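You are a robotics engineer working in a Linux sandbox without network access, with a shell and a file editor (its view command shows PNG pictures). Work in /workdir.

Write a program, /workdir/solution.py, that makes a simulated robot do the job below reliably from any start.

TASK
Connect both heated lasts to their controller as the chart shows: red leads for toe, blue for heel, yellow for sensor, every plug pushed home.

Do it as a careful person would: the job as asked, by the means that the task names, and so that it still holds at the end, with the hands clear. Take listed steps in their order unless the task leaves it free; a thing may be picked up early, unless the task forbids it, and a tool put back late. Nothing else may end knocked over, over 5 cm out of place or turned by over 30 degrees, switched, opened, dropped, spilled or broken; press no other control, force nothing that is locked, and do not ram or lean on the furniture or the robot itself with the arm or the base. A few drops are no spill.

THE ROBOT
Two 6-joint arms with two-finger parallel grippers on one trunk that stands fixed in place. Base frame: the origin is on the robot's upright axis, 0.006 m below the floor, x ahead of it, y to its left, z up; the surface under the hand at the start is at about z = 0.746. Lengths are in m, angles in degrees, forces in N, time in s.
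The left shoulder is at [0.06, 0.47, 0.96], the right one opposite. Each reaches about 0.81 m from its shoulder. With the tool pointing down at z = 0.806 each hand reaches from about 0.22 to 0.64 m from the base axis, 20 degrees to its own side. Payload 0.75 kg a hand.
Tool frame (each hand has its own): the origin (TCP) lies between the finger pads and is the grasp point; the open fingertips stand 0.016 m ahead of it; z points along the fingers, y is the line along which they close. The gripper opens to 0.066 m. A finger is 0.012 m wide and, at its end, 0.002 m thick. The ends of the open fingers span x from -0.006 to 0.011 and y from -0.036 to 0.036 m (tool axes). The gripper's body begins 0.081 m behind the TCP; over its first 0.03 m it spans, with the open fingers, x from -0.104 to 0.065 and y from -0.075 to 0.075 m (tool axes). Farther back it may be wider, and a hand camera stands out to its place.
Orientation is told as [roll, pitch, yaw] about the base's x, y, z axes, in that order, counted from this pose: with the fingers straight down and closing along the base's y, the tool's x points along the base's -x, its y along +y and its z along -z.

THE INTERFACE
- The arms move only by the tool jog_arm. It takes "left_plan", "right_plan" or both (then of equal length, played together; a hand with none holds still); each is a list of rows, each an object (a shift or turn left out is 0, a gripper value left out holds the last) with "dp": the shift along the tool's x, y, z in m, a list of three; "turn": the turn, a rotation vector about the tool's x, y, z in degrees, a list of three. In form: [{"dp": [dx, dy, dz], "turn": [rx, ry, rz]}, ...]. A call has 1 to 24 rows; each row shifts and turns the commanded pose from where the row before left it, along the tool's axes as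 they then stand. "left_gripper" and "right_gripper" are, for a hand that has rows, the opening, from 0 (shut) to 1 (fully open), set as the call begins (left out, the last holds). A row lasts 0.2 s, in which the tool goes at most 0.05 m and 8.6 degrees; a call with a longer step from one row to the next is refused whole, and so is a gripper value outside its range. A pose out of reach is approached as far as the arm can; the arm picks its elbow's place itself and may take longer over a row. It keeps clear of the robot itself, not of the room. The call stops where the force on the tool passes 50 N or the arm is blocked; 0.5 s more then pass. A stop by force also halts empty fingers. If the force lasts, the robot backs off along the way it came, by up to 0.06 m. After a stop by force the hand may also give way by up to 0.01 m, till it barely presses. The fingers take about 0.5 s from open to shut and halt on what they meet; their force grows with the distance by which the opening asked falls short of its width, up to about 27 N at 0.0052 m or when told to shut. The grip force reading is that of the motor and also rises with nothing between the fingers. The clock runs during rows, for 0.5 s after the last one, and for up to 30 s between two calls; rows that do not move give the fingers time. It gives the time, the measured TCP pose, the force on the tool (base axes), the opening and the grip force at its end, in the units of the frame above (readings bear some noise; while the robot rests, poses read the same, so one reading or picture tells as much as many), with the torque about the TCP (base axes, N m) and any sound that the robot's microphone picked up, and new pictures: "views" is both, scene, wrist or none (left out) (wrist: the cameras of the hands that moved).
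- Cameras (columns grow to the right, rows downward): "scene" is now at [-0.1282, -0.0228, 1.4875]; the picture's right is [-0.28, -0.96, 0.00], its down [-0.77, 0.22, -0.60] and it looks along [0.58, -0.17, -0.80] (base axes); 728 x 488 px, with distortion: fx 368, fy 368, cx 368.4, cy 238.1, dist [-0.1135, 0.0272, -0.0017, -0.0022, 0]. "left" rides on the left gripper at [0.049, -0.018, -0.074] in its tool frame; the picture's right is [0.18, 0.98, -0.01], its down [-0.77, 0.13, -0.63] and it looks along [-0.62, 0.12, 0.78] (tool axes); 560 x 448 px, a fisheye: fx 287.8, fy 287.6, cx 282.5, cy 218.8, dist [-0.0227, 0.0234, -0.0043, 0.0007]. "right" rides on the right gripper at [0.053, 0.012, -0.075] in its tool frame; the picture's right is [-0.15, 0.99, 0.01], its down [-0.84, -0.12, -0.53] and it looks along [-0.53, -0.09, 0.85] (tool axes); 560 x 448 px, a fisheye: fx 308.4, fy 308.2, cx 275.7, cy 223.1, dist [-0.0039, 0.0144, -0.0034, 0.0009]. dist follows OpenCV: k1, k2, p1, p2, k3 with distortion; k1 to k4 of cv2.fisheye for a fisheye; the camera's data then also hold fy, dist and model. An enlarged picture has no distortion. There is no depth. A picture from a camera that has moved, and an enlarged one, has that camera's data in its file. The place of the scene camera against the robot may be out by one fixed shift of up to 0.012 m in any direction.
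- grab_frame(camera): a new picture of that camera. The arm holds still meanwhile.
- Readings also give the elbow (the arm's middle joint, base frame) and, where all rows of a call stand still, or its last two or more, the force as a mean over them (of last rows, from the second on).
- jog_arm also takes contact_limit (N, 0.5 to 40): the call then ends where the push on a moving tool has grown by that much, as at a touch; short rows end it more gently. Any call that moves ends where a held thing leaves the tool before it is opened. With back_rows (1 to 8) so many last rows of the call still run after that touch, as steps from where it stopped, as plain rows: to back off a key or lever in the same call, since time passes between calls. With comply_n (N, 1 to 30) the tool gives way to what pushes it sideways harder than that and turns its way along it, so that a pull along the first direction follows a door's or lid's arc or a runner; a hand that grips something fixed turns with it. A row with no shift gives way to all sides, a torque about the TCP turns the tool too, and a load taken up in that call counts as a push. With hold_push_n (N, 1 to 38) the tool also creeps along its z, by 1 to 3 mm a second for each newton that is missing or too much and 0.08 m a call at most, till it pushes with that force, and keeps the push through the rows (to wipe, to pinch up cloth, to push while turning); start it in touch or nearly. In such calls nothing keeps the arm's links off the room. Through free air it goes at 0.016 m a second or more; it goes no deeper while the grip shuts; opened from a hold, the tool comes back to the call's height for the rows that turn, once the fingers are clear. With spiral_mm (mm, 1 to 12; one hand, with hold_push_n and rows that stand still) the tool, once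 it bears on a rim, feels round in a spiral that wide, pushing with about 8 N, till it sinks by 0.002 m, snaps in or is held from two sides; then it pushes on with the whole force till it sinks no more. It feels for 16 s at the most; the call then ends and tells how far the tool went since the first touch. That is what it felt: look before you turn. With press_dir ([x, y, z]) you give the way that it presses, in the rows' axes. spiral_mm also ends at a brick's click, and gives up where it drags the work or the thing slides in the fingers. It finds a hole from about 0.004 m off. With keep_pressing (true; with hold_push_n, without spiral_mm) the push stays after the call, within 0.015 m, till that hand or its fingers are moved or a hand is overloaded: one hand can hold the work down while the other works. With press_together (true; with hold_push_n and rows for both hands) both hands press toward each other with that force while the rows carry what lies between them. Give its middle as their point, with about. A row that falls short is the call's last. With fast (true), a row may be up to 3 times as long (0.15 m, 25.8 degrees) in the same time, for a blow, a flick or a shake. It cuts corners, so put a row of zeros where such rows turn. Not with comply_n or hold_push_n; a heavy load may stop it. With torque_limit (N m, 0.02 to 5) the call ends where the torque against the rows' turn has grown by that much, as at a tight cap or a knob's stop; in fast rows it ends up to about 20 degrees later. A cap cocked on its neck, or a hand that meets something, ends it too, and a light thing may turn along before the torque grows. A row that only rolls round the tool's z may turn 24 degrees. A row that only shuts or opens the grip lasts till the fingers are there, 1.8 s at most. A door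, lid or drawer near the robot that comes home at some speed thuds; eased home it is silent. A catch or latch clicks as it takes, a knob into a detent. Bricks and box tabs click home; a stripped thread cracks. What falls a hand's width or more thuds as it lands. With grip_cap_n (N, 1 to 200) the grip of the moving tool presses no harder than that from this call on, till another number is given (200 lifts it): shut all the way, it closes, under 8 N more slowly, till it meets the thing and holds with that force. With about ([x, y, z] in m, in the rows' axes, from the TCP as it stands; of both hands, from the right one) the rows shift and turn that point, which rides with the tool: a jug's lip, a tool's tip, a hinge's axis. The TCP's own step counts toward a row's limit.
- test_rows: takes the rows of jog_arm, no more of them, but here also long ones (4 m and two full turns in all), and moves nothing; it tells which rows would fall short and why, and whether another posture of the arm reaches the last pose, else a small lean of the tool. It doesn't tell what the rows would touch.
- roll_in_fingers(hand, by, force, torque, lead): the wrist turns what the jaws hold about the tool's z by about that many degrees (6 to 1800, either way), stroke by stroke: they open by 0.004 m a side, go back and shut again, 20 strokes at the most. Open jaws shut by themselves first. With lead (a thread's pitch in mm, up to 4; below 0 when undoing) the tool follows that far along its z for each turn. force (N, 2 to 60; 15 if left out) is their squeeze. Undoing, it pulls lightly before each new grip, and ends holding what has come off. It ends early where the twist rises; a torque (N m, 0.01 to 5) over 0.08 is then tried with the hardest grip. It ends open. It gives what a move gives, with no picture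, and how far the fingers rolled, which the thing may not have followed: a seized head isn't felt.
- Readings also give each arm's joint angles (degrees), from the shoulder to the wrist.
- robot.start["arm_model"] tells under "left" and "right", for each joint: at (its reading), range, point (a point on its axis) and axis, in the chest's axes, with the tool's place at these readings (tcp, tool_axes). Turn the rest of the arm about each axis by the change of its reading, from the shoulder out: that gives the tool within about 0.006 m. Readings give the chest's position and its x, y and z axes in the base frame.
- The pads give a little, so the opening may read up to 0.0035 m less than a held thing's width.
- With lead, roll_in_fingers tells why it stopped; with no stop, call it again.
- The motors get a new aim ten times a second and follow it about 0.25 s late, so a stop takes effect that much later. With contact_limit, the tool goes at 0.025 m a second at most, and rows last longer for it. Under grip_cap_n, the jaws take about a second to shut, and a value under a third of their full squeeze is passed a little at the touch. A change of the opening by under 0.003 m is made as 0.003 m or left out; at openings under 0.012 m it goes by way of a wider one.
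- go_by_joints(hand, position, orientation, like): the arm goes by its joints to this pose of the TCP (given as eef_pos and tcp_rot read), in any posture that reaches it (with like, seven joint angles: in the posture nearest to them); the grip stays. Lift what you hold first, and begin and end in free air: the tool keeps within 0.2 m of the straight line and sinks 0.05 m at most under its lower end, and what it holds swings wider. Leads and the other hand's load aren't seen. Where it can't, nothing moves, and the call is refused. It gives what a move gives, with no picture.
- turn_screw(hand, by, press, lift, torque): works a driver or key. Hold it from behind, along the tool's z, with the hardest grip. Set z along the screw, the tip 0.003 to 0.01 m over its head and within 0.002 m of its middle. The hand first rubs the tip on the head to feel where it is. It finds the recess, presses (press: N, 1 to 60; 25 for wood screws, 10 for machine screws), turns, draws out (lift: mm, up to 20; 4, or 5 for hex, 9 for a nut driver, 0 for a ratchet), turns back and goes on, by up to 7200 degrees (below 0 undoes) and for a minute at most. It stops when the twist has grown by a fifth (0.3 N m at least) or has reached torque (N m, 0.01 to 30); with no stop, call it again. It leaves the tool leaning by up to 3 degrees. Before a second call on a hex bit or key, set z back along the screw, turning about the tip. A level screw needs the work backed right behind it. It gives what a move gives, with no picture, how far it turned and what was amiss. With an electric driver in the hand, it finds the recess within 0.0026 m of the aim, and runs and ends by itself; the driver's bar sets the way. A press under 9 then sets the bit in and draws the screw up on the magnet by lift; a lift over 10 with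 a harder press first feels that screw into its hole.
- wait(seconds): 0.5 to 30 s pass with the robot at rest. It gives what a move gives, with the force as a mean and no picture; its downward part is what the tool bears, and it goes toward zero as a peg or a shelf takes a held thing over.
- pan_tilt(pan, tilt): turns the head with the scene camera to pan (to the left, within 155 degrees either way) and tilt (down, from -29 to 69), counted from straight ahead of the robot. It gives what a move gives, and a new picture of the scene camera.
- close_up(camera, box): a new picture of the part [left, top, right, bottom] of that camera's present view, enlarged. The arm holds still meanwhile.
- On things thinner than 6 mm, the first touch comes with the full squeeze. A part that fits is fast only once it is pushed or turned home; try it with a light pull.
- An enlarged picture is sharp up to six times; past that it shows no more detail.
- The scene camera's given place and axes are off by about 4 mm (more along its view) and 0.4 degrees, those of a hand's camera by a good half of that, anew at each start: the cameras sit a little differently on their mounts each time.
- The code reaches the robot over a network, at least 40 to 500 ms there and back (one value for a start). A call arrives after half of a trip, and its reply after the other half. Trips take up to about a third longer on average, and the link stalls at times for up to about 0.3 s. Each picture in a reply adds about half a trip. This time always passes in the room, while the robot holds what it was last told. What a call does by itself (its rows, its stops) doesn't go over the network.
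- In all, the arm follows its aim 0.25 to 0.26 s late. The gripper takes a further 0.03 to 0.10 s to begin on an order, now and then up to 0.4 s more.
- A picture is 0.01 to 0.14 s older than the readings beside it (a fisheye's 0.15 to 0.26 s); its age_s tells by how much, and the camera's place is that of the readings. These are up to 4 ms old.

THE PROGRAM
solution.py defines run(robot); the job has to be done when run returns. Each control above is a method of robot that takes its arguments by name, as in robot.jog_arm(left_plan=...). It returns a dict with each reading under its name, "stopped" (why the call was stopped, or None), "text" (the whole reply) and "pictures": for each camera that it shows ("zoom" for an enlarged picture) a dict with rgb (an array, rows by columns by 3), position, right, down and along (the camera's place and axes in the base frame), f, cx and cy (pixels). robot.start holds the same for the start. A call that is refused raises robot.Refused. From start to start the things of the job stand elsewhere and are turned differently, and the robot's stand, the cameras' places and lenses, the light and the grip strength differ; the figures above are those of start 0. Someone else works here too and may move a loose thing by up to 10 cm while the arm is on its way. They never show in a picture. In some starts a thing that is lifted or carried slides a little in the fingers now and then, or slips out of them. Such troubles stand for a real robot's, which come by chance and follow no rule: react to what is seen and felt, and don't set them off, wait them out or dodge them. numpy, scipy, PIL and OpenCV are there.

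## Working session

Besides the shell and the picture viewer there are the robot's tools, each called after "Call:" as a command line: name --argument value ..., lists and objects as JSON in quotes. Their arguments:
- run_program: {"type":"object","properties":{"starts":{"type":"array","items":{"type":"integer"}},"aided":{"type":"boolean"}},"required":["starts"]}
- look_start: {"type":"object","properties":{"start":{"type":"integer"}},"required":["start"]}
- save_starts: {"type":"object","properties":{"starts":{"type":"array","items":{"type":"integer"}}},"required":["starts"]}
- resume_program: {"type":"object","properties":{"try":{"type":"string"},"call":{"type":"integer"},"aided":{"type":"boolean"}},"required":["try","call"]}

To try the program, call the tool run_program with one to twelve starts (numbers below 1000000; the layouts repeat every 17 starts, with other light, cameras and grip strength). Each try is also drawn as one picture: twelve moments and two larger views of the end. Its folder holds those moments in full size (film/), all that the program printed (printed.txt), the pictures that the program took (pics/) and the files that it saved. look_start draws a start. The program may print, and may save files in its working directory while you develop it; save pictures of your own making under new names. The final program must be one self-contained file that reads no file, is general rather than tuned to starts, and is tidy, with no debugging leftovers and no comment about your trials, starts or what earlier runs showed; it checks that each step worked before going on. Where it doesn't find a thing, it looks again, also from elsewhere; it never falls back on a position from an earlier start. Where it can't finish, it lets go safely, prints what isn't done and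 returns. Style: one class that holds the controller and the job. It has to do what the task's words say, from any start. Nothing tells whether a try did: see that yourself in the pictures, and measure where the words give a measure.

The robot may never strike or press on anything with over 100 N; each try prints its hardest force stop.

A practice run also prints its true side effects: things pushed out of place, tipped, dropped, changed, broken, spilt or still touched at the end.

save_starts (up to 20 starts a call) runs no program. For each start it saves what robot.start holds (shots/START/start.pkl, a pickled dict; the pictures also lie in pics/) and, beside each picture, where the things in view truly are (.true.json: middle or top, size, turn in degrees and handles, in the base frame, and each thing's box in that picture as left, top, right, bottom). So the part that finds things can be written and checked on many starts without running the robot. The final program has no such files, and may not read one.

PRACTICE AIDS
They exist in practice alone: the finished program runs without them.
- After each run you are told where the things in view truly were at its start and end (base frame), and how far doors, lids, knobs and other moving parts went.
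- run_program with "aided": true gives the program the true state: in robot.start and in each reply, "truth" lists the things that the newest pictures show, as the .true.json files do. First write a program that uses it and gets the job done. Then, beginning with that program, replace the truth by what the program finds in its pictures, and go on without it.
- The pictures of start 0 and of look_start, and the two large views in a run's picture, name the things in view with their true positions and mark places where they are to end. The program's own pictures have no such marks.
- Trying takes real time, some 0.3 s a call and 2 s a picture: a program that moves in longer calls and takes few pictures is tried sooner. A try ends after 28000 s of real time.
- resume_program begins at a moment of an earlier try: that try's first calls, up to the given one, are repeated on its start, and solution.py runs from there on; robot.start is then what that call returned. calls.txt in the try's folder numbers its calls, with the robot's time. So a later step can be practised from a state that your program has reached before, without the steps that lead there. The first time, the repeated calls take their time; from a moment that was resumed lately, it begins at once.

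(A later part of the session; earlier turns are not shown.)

```bash
cd /workdir; cat dev.py; cat sv.py; cat sm.sh
```

```text
# ---- dev hooks
import pickle,sys,time,traceback
from PIL import Image
np.set_printoptions(precision=1,suppress=True,linewidth=220)
CALLS=[0];NN=[0];T0=time.time()
def log(*a):
    with open('log.txt','a') as f: print('%4d'%CALLS[0],*a,file=f)
def save(im,tag=''):
    NN[0]+=1;Image.fromarray(im).save('d%04d_%s.jpg'%(CALLS[0],tag),quality=88)
def draw_plug(p,plug,sc,colour,im=None):
    im=p['rgb'].copy() if im is None else im
    for pts,pix in plug_outlines(p,plug,sc):
        m,_=spread(pts,pix,50)
        for x in project(p,apply(plug,m)):
            if abs(x).max()<3000: cv2.circle(im,tuple(np.round(x).astype(int).tolist()),1,(0,255,0),-1)
    x=np.clip(project(p,apply(plug,[(BODY[0]+PIN[colour])*sc,0,0])),-3000,3000)
    cv2.drawMarker(im,tuple(np.round(x).astype(int).tolist()),(255,255,255),cv2.MARKER_CROSS,9)
    return im
def draw_rings(p,C,row,sc,im=None):
    im=p['rgb'].copy() if im is None else im
    for u in row:
        for r in (RING_OUTER,RING_INNER,0.0002):
            for x in project(p,apply(inverse(C),circle(30)*r*sc+[0,u,0])):
                if abs(x).max()<3000: cv2.circle(im,tuple(np.round(x).astype(int).tolist()),1,(255,0,255),-1)
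    return im
def draw_view(V,leads,clutter=()):
    L=V['layers']
    im=np.clip(L['light'],0,1)[...,None]*[70,70,70]+np.clip(L['red'],0,1)[...,None]*[350,0,0]+np.clip(L['blue'],0,1)[...,None]*[0,100,350]+np.clip(L['yellow'],0,1)[...,None]*[250,250,0]
    im=np.ascontiguousarray(np.clip(im,0,255).astype(np.uint8));Ci=inverse(camera_pose(V))
    px=lambda x:tuple(np.round(project(V,apply(Ci,x))).astype(int).tolist())
    for l in leads:
        for x in l.course[::2]: cv2.circle(im,px(x),1,(255,255,255) if l.ends[1].seen else (255,0,255),-1)
        for e in l.ends: cv2.arrowedLine(im,px(e.plug[:3,3]),px(apply(e.plug,[.03,0,0])),(0,255,0),1,tipLength=.3)
    for x in clutter[:len(clutter)//2]: cv2.circle(im,px(x[:3]),0,(0,255,255),-1)
    return im
class Spy:
    def __init__(s,r): s.r=r;s.start=r.start;s.Refused=r.Refused;s.pic=None
    def __getattr__(s,n):
        def f(**k):
            o=getattr(s.r,n)(**k);CALLS[0]+=1
            if o.get('pictures'): s.pic=list(o['pictures'].values())[0]
            x=[l for l in o['text'].split('\n') if not l.startswith(('left','right','chest','head p','clock','truth','stops so'))]
            if n in('jog_arm','go_by_joints','wait') and (x or o['stopped']): log('   !!',n,o['stopped'],x)
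            return o
        return f
LAST={}
def spyfn(name):
    f=globals()[name]
    def g(*a,**k):
        r=f(*a,**k);LAST.setdefault(name,[]).append(r);del LAST[name][:-8];return r
    globals()[name]=g
for n in ('fit_plug','fit_rings','top_view'): spyfn(n)
def mm(T): d=untwist(T);return '%s %s'%(d[:3]*1e3,np.degrees(d[3:]))
def shares(): return [round(float(r[1]),2) for r in LAST.pop('fit_plug',[])]
RESUME=None;STEPS=[99]
class Done(BaseException): pass
class Dev(Wiring):
    def __init__(s,r):
        if not RESUME: return super().__init__(r)
        super().__init__(SimpleNamespace(start=pickle.load(open('/workdir/shots/0/start.pkl','rb')),Refused=r.Refused));s.robot,s.state=r,r.start
    def prepare(s):
        if not RESUME: return super().prepare()
        d=pickle.load(open('/workdir/runs/%s/s%04d.pkl'%RESUME,'rb'));CALLS[0]=RESUME[1]
        for p in d['lenses'].values(): p['rgb']=np.zeros(p['rgb'],np.uint8)
        for h in HANDS: s.arms[h].__dict__.update(d['arms'][h].__dict__)
        del d['arms'],d['reach_costs'];s.__dict__.update(d)
        if not s.rolls: s.rolls={n:0 for n in s.home};s.filled={n:0 for n in s.home}
    def calibrate(s,h):
        super().calibrate(h);e=s.arms[h].errors
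        log('CAL',h,e[:3]*1e3,np.degrees(e[3:9]),np.degrees(e[10:14]),e[15:18]*1e3,np.degrees(e[18:]),[int((r[1]>.4).sum()) for r in LAST.pop('fit_rings')],'panel',mm(s.panel),round(s.scale,3))
    def dump(s):
        pickle.dump({k:v for k,v in s.__dict__.items() if k not in('robot','state','lenses','setbacks')}|{'lenses':{k:{a:(b if a!='rgb' else b.shape) for a,b in p.items() if a!='layers'} for k,p in s.lenses.items()}},open('s%04d.pkl'%CALLS[0],'wb'))
    def survey(s,th):
        s.dump();n=len(LAST.pop('top_view',[]))
        L=super().survey(th);save(draw_view(LAST['top_view'][0],L,s.clutter),'top')
        log('SURVEY',th,'home',sorted(s.home),sorted(set(s.filled)-s.home) or '',[l.colour[0]+''.join('?o'[e.seen] if e.socket is None else '#' for e in l.ends) for l in L],'t=%d'%(time.time()-T0));return L
    def choose(s,L):
        STEPS[0]-=1
        if STEPS[0]<0: raise Done
        st=super().choose(L)
        if st: log('STEP',st.hand,COLOURS[st.socket%3],st.socket,'cost %.1f'%st.cost,'at',mm(inverse(s.panel)@st.handle),'grasp',Rotation.from_matrix(st.grasp[:3,:3]@FINGERS_DOWN).as_euler('yxz',degrees=True),'z%.0f'%(st.grasp[2,3]*1e3),'' if st.kind=='direct' else 'SHIFT-'+st.kind+' '+(mm(inverse(s.panel)@st.place) if hasattr(st,'place') else mm(inverse(s.panel)@st.way[1]@inverse(st.grasp)) if st.kind=='lift' else ''))
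        return st
    def follow(s,h,poses,*a,**k):
        super().follow(h,poses,*a,**k)
        if VERB: log('   mv',(s.tool(h)-poses[-1])[:3,3]*1e3,np.round(s.state[h+'_force']))
    def sight_plug(s,st,plug,*a):
        h=st.hand;c=COLOURS[st.socket%3]
        try: r=super().sight_plug(st,plug,*a)
        except RuntimeError: save(draw_plug(s.robot.pic,inverse(s.camera(h))@plug,s.scale,c),'noplug');log('  noplug',shares());raise
        save(draw_plug(s.robot.pic,inverse(s.camera(h))@r,s.scale,c),'plug');log('  plug',shares(),mm(inverse(plug)@r));return r
    def sight_held(s,st):
        h=st.hand;c=COLOURS[st.socket%3];b=s.arms[h].held
        try: r=super().sight_held(st)
        except RuntimeError: save(draw_plug(s.robot.pic,inverse(s.mount(h))@b,s.scale,c),'noheld');log('  noheld',shares());raise
        if LAST.pop('new',0): save(draw_plug(r[0],inverse(s.mount(h))@s.arms[h].held@pose(axes=turn(0,s.arms[h].cant)),s.scale,c),'held')
        log('  held',shares(),mm(inverse(b)@s.arms[h].held),'c%.0f'%np.degrees(s.arms[h].cant),s.state[h+'_opening'],s.state[h+'_grasp_force']);return r
    def grip(s,h,o):
        super().grip(h,o)
        if o<.005: LAST['new']=1;log('  grip',s.state[h+'_opening'],s.state[h+'_grasp_force'])
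    def sight_socket(s,st,mouth,near):
        r=super().sight_socket(st,mouth,near);h=st.hand;p=s.robot.pic
        save(draw_rings(p,inverse(r)@s.camera(h),[0],s.scale,draw_plug(p,inverse(s.mount(h))@s.arms[h].held,s.scale,COLOURS[st.socket%3])),'ring')
        LAST['off']=lambda:(inverse(r)@s.tool(h)@s.arms[h].held@pose([(BODY[0]+PIN[COLOURS[st.socket%3]])*s.scale,0,0]))[:3,3]
        log('  ring %.2f'%LAST['fit_rings'][-1][1][st.socket],(inverse(mouth)@r)[:3,3]*1e3,'plug',mm(inverse(r)@s.tool(h)@s.arms[h].held));return r
    def push_home(s,st,*a):
        h=st.hand
        if st.kind=='press': LAST['off']=lambda:(inverse(s.socket_pose(st.socket))@s.tool(h)@s.arms[h].held)[:3,3]
        LAST['tr']=[];o=LAST['off']()
        r=super().push_home(st,*a);log('  PUSH',r,o*1e3,' '.join(LAST['tr']),'end',LAST['off']()*1e3);return r
    def push(s,h,f,*a):
        try: super().push(h,f,*a)
        finally:
            LAST['tr'].append('%d:%s'%(round(np.linalg.norm(f)),LAST['off']()*1e3))
            log('   f',round(np.linalg.norm(f)),np.round(s.state[h+'_force']@s.panel[:3,:3]),np.array(s.state[h+'_wrist_torque']@s.panel[:3,:3]),'rot',np.degrees(Rotation.from_matrix(s.tool(h)[:3,:3]@a[1].T).as_rotvec()@s.panel[:3,:3]),'off',LAST['off']()*1e3)
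    def lift_lead(s,st):
        h=st.hand;LAST['tr']=[];LAST['off']=lambda:(inverse(s.socket_pose(st.socket))@s.tool(h)@s.arms[h].held)[:3,3]
        try: super().lift_lead(st)
        finally: log('  PULL',' '.join(LAST['tr']))
    def shed(s,h):
        c=CALLS[0];super().shed(h)
        if CALLS[0]-c>2: log('  !! SHED',CALLS[0]-c)
    def recover(s,*a):
        log('  SETBACK',sys.exc_info()[1]);super().recover(*a)
VERB=True
def run(robot):
    d=Dev(Spy(robot))
    try: d.work()
    except Done: pass
    except Exception: log(traceback.format_exc());print('CRASH')
    finally: log('END',len(d.home),'missing',sorted(set(range(12))-d.home),'steps',len(d.tried),'t=%d'%(time.time()-T0))
_sc=seek_cable
def seek_cable(pic,*a):
    r=_sc(pic,*a);save(pic['rgb'],'cable');log('  cable',None if r is None else r*1e3);return r
import json,glob,sys,cv2,numpy as np
R=sys.argv[1];a,b=map(int,sys.argv[2:4])
L=[p for p in sorted(glob.glob(R+'/pics/*zoom.json'),key=lambda p:int(p.split('/')[-1].split('_')[0])) if json.load(open(p))['position'][2]>1.3]
ims=[]
for p in L[int(sys.argv[4])::3][a:b]:
    im=cv2.imread(p[:-4]+'png')[130:488];im=cv2.resize(im,None,fx=.52,fy=.52,interpolation=cv2.INTER_AREA)
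    cv2.putText(im,p.split('/')[-1][:-10],(2,180),0,.5,(0,255,0),1);ims.append(im)
while len(ims)%4: ims.append(ims[0]*0)
cv2.imwrite('/tmp/m.png',np.vstack([np.hstack(ims[i:i+4]) for i in range(0,len(ims),4)]))
#!/bin/sh
# sm.sh PREFIX : one-screen summary of trouble in each run
for d in /workdir/runs/$1*; do r=$(basename $d); echo "== $r"; grep -E "SHIFT|SETBACK|!!|END|PUSH False|SURVEY True|Error|noplug|noheld" $d/log.txt | grep -v "None \['heard: snap'\]" | sed 's/  */ /g; s/\[ /[/g; s/ \]/]/g; s/\. / /g; s/\.\]/]/g; s/(the readings are.*//; s/\[-*0 -*0 /[/g' | cut -c1-${2:-150}; done
```

View /workdir/runs/061_start386/film.png

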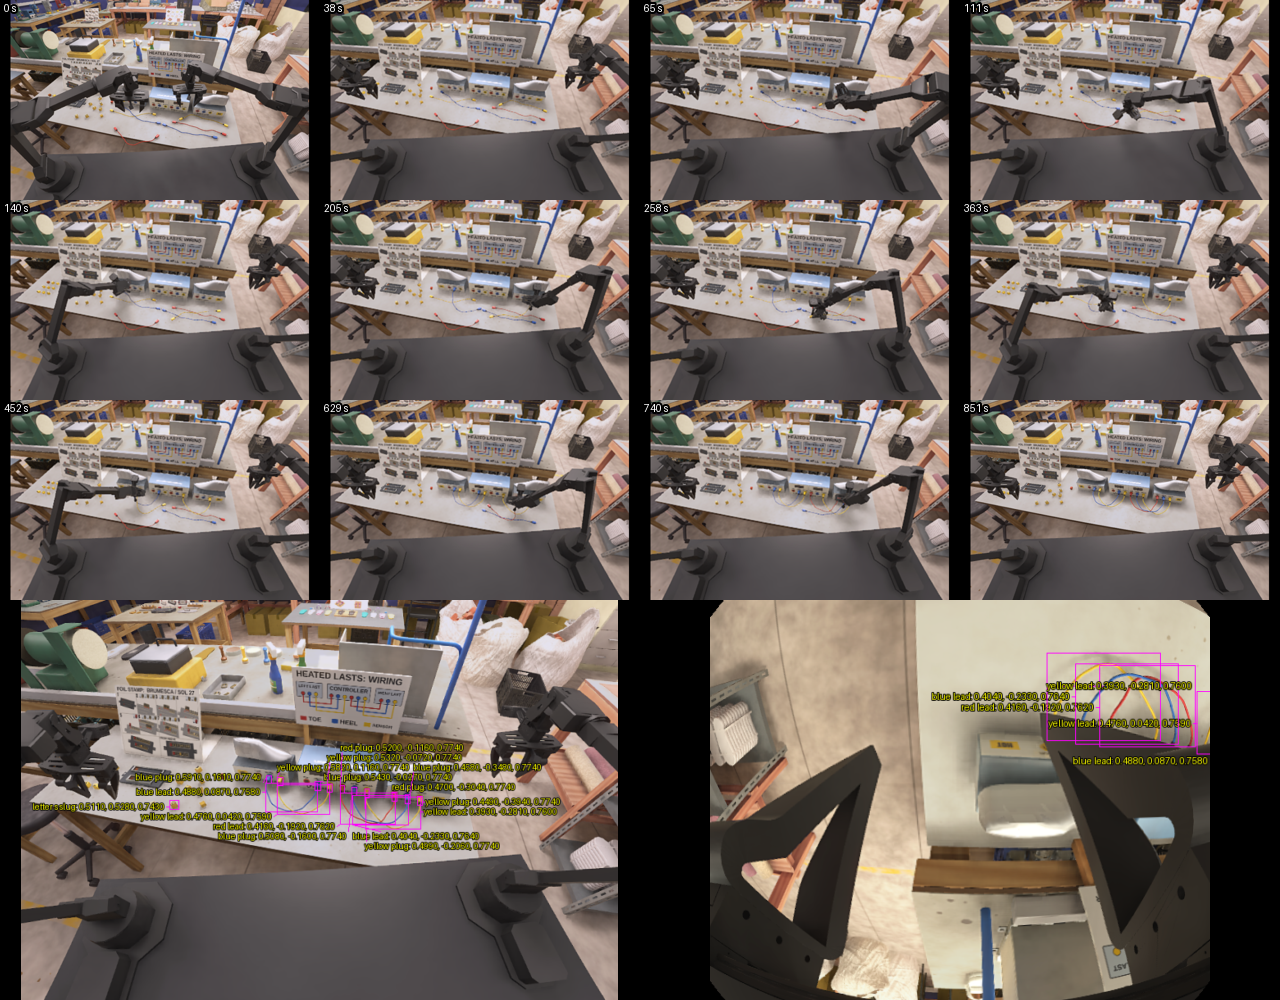

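View /workdir/runs/061_start377/film.png

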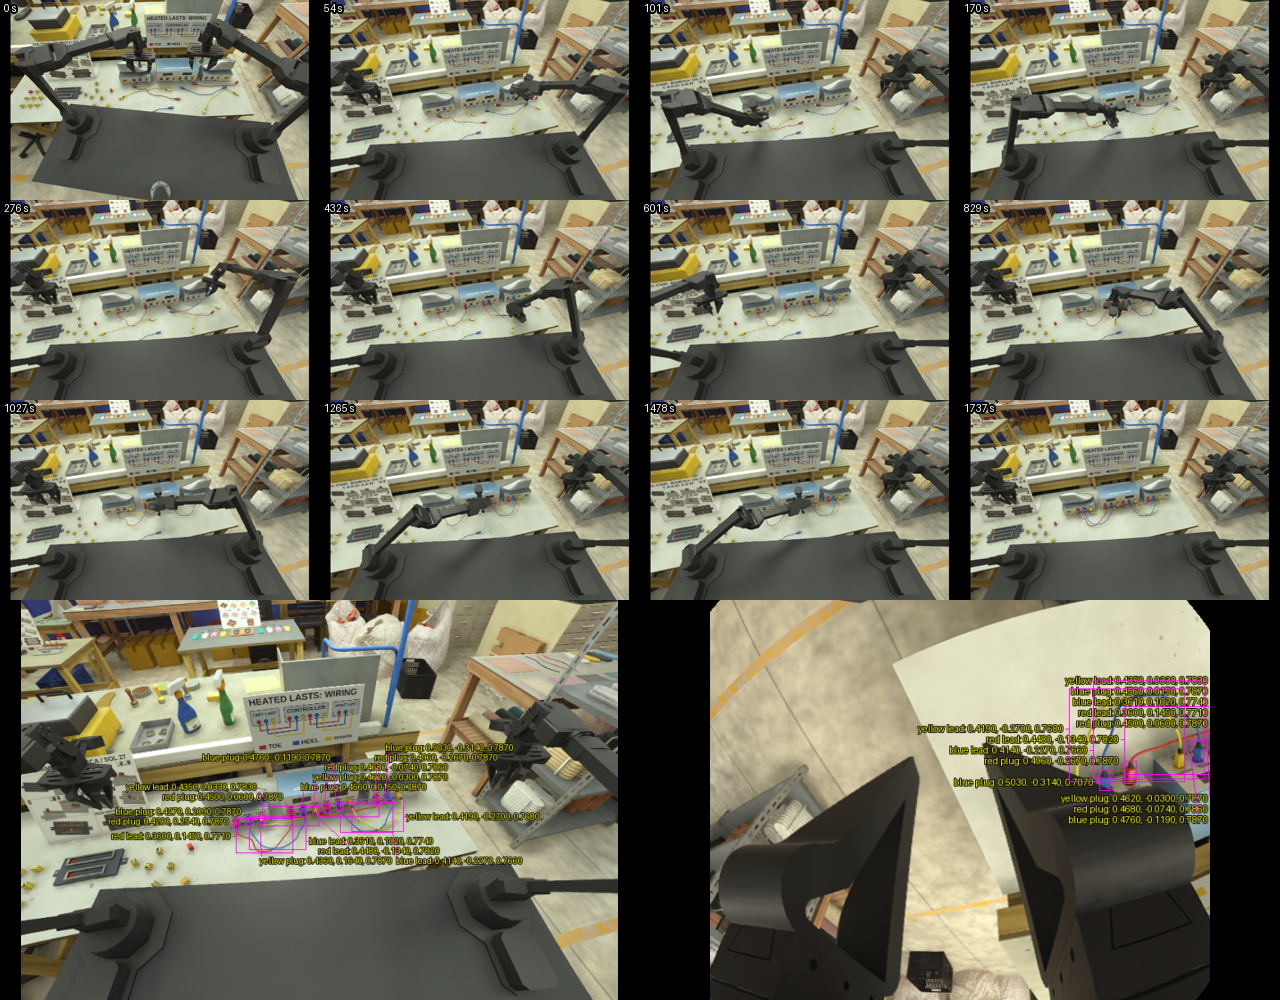

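```bash
cd /workdir && python sv.py runs/061_start386 0 12 0 && cp /tmp/m.png /tmp/m0.png && python sv.py runs/061_start386 0 12 1 && cp /tmp/m.png /tmp/m1.png && python sv.py runs/061_start377 0 28 1 && cp /tmp/m.png /tmp/m2.png
```

```text
(no output)
```

View /tmp/m0.png

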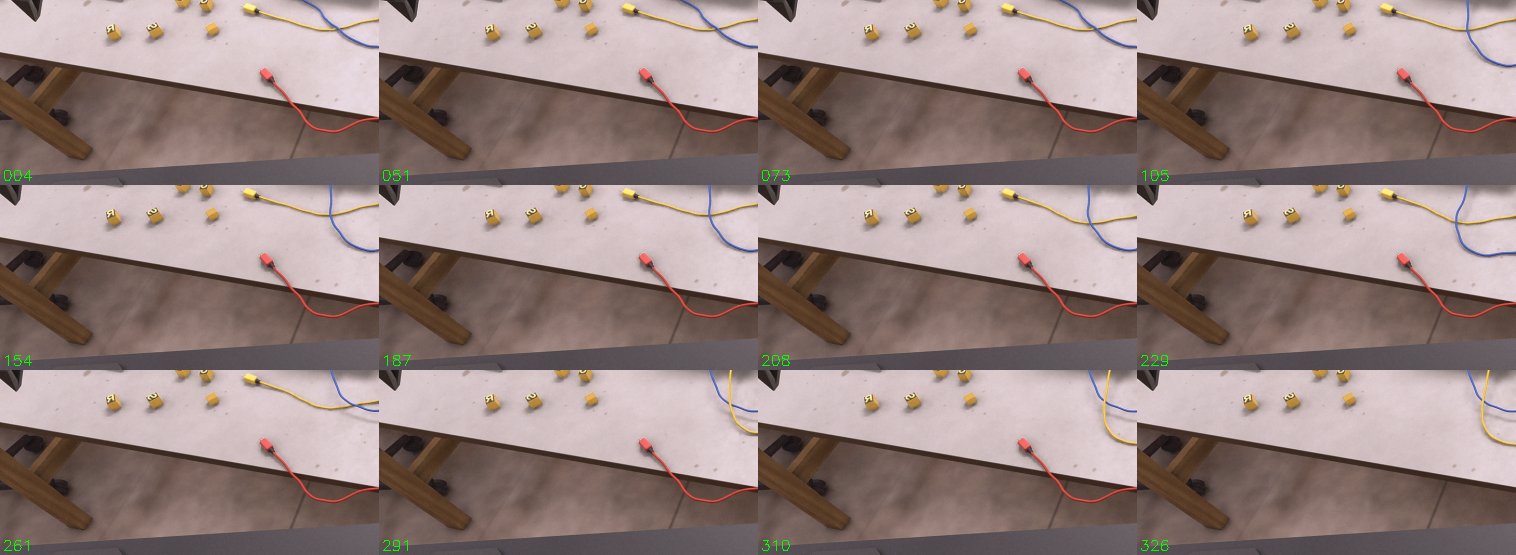

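View /tmp/m1.png

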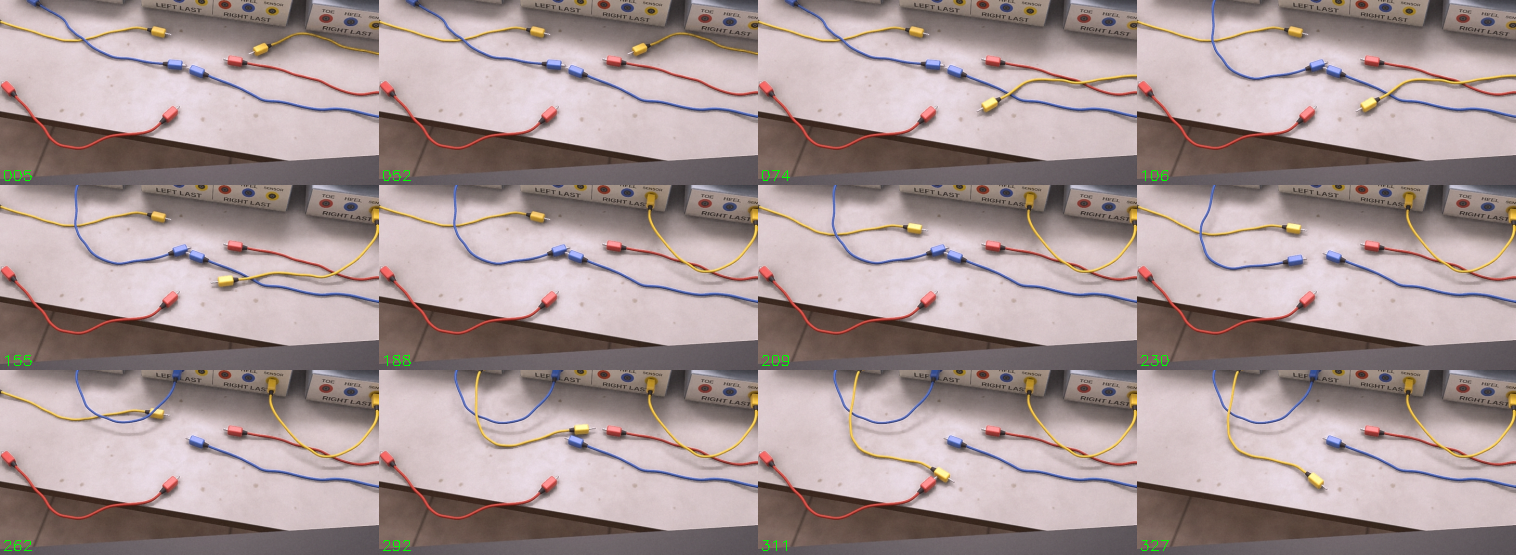

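View /tmp/m2.png

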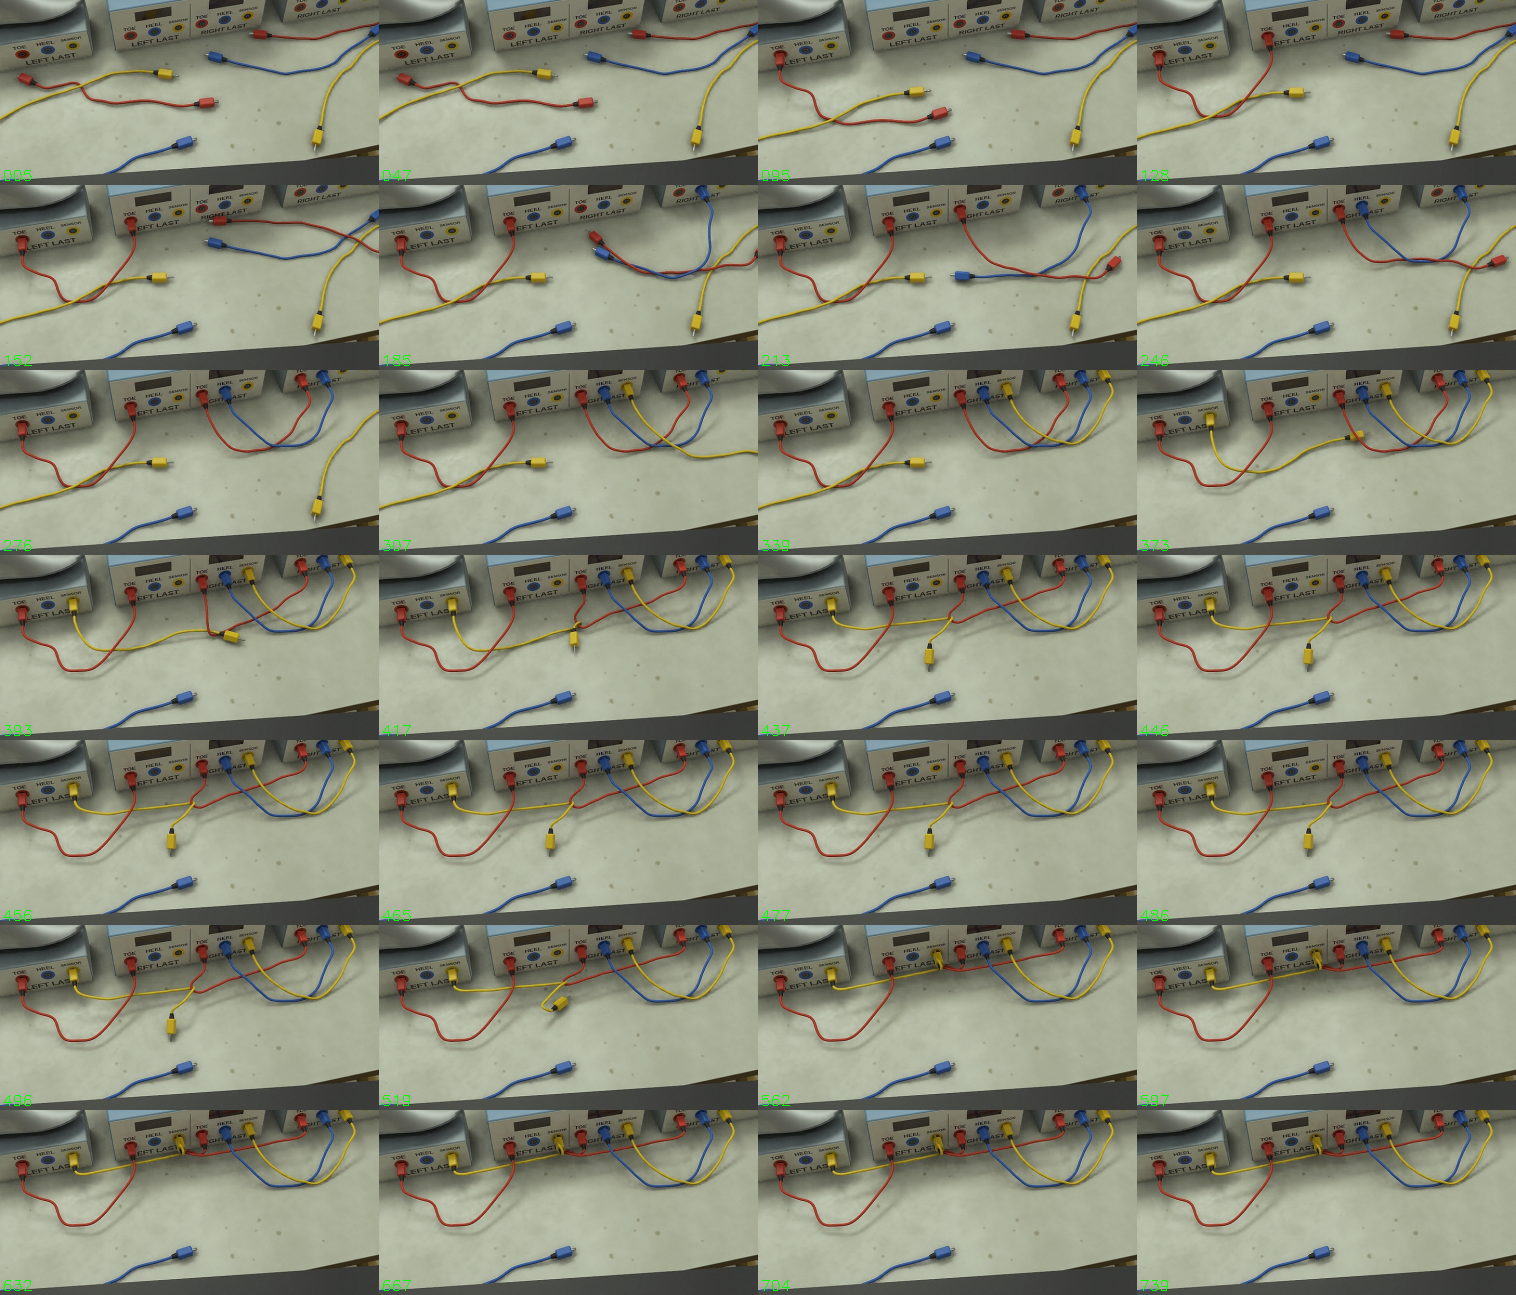

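```bash
cd /workdir && R=runs/061_start386; ls $R/pics | grep png | awk -F_ '$1>=291 && $1<=345' | tr '\n' ' '; echo; cat mont.py; F=$(ls $R/pics | grep png | awk -F_ '$1>=294 && $1<=328' | sed "s#^#$R/pics/#"); python mont.py /tmp/a.png 4 0.55 $F; R=runs/061_start377;  ls $R/pics | grep png | awk -F_ '$1>=372 && $1<=420' | tr '\n' ' '; F=$(ls $R/pics | grep png | awk -F_ '$1>=373 && $1<=418' | sed "s#^#$R/pics/#"); python mont.py /tmp/b.png 4 0.55 $F; sed -n 255,300p runs/061_start386/calls.txt | tr '\n' ';'
```

```text
291_zoom.png 292_zoom.png 293_zoom.png 295_zoom.png 297_zoom.png 301_zoom.png 310_zoom.png 311_zoom.png 312_zoom.png 315_zoom.png 317_zoom.png 326_zoom.png 327_zoom.png 328_zoom.png 331_zoom.png 333_zoom.png 338_zoom.png 341_zoom.png 344_zoom.png 
import sys
from PIL import Image, ImageDraw
def mont(fs,out,cols=2,scale=1.0,label=True):
    ims=[Image.open(f).convert('RGB') if isinstance(f,str) else Image.fromarray(f) for f in fs]
    ims=[i.resize((int(i.width*scale),int(i.height*scale)),Image.LANCZOS) for i in ims]
    w=max(i.width for i in ims);h=max(i.height for i in ims)
    W=Image.new('RGB',(w*cols,h*((len(ims)+cols-1)//cols)))
    for k,i in enumerate(ims):
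        if label and isinstance(fs[k],str): ImageDraw.Draw(i).text((3,3),fs[k].split('/')[-1],fill=(0,255,0))
        W.paste(i,((k%cols)*w,(k//cols)*h))
    W.save(out)
if __name__=='__main__':
    mont(sys.argv[4:],sys.argv[1],int(sys.argv[2]),float(sys.argv[3]))
372_zoom.png 373_zoom.png 374_zoom.png 376_zoom.png 379_zoom.png 385_zoom.png 392_zoom.png 393_zoom.png 394_zoom.png 398_zoom.png 400_zoom.png 404_zoom.png 407_zoom.png 416_zoom.png 417_zoom.png 418_zoom.png 255 486.3 s close_up;256 488.8 s jog_arm;257 488.8 s close_up;258 491.1 s jog_arm;259 492.6 s jog_arm;260 495.2 s jog_arm;261 495.3 s close_up;262 498.9 s jog_arm;263 501.2 s jog_arm;264 502.6 s jog_arm;265 505.6 s jog_arm;266 509.8 s jog_arm;267 513.5 s jog_arm;268 514.4 s go_by_joints;269 514.4 s close_up;270 514.5 s close_up;271 514.6 s close_up;272 521.3 s jog_arm;273 525.3 s jog_arm;274 525.3 s close_up;275 527.8 s jog_arm;276 527.8 s close_up;277 530.0 s jog_arm;278 531.6 s jog_arm;279 533.2 s jog_arm;280 536.2 s jog_arm;281 540.5 s jog_arm;282 544.5 s jog_arm;283 545.3 s go_by_joints;284 545.4 s close_up;285 545.5 s close_up;286 545.6 s close_up;287 550.9 s jog_arm;288 554.8 s jog_arm;289 554.9 s close_up;290 557.1 s jog_arm;291 557.2 s close_up;292 559.4 s jog_arm;293 561.0 s jog_arm;294 563.6 s jog_arm;295 563.6 s close_up;296 568.7 s jog_arm;297 573.3 s jog_arm;298 573.3 s close_up;299 575.6 s jog_arm;300 577.5 s jog_arm;
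```

View /tmp/a.png

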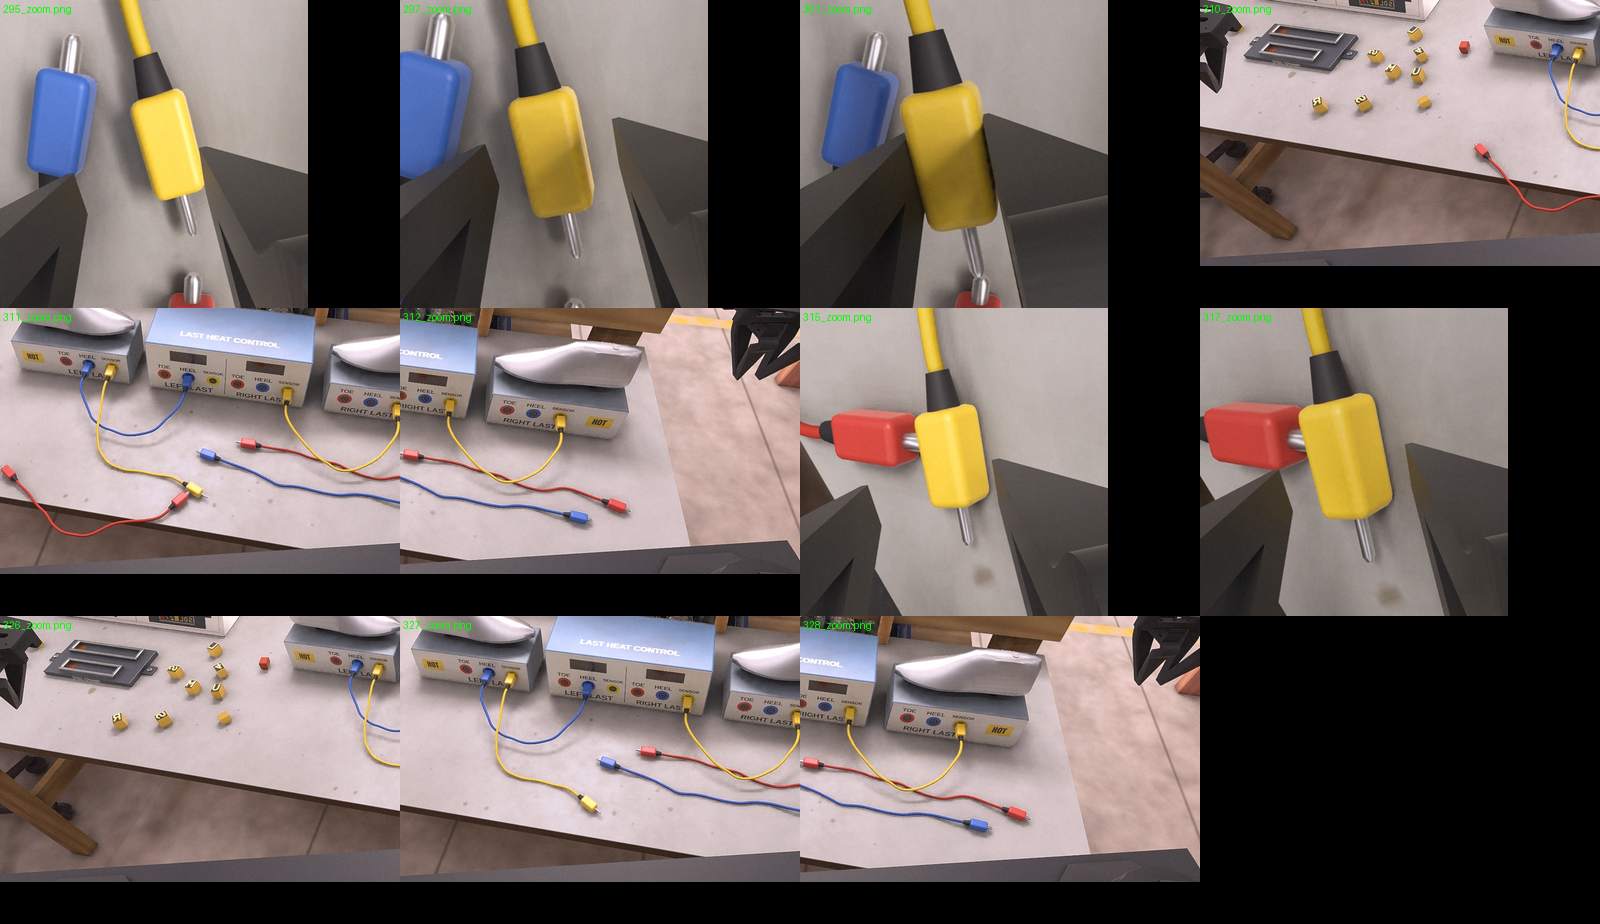

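View /tmp/b.png

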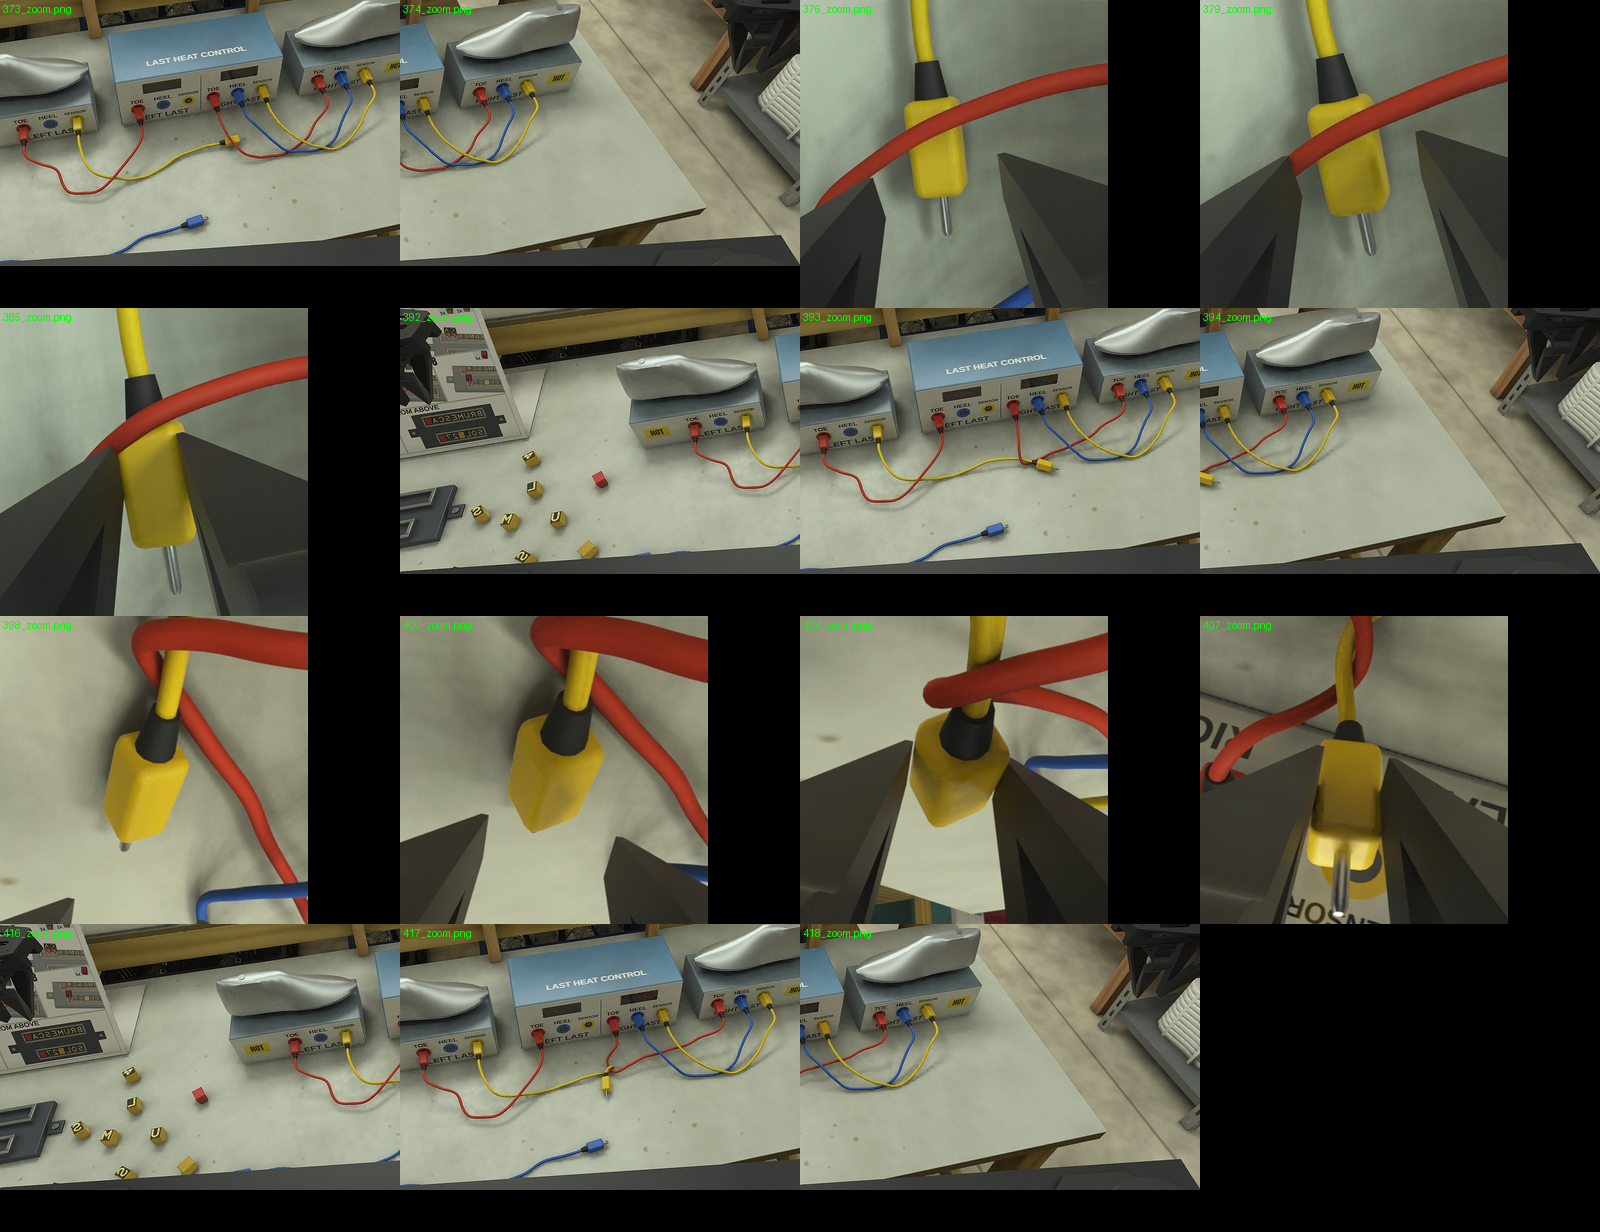

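```bash
cd /workdir && ls *.py | tr '\n' ' '; cat ed.py; ls runs | sed 's/_.*//' | uniq -c | tr '\n' ';' | sed 's/  */ /g'; echo; ls runs/059_start352 | grep pkl | head -3; ls runs/*/s0*.pkl | wc -l; nproc; df -h /workdir | tail -1
```

```text
an0.py an1.py an10.py an11.py an12.py an13.py an14.py an15.py an16.py an17.py an18.py an19.py an2.py an20.py an21.py an22.py an23.py an24.py an25.py an26.py an27.py an28.py an3.py an4.py an40.py an41.py an42.py an43.py an44.py an45.py an5.py an6.py an7.py an8.py an9.py arm.py core.py dat.py dev.py dl.py dv.py ed.py exp.py exp2.py hs.py job.py kin.py lead.py mk_cal.py mont.py plot.py ps.py res.py rp2.py rp349.py solution.py sv.py t_cal.py tops.py vis.py xlib.py def sub(f,a,b,n=1):
    s=open(f).read();assert s.count(a)>=1,(f,a);open(f,'w').write(s.replace(a,b) if n==0 else s.replace(a,b,n))
def between(f,a,b,new):
    s=open(f).read();i=s.index(a);j=s.index(b,i) if b else len(s);open(f,'w').write(s[:i]+new+s[j:])
 1 002; 12 003; 1 004; 1 005; 3 006; 1 007; 1 008; 1 009; 1 010; 1 011; 1 012; 1 013; 3 014; 1 015; 6 016; 1 017; 1 018; 1 019; 6 020; 9 021; 12 022; 12 023; 1 024; 1 025; 1 026; 12 027; 1 028; 1 029; 1 030; 1 031; 1 032; 1 033; 12 034; 1 035; 1 036; 1 037; 1 038; 1 039; 1 040; 12 041; 1 042; 12 043; 1 044; 1 045; 12 046; 12 047; 1 048; 12 049; 2 051; 1 052; 1 053; 1 054; 1 055; 1 056; 1 057; 1 058; 12 059; 12 060; 12 061;
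s0034.pkl
s0051.pkl
s0077.pkl
2257
2
/dev/vda        252G   14G   69G  17% /
```

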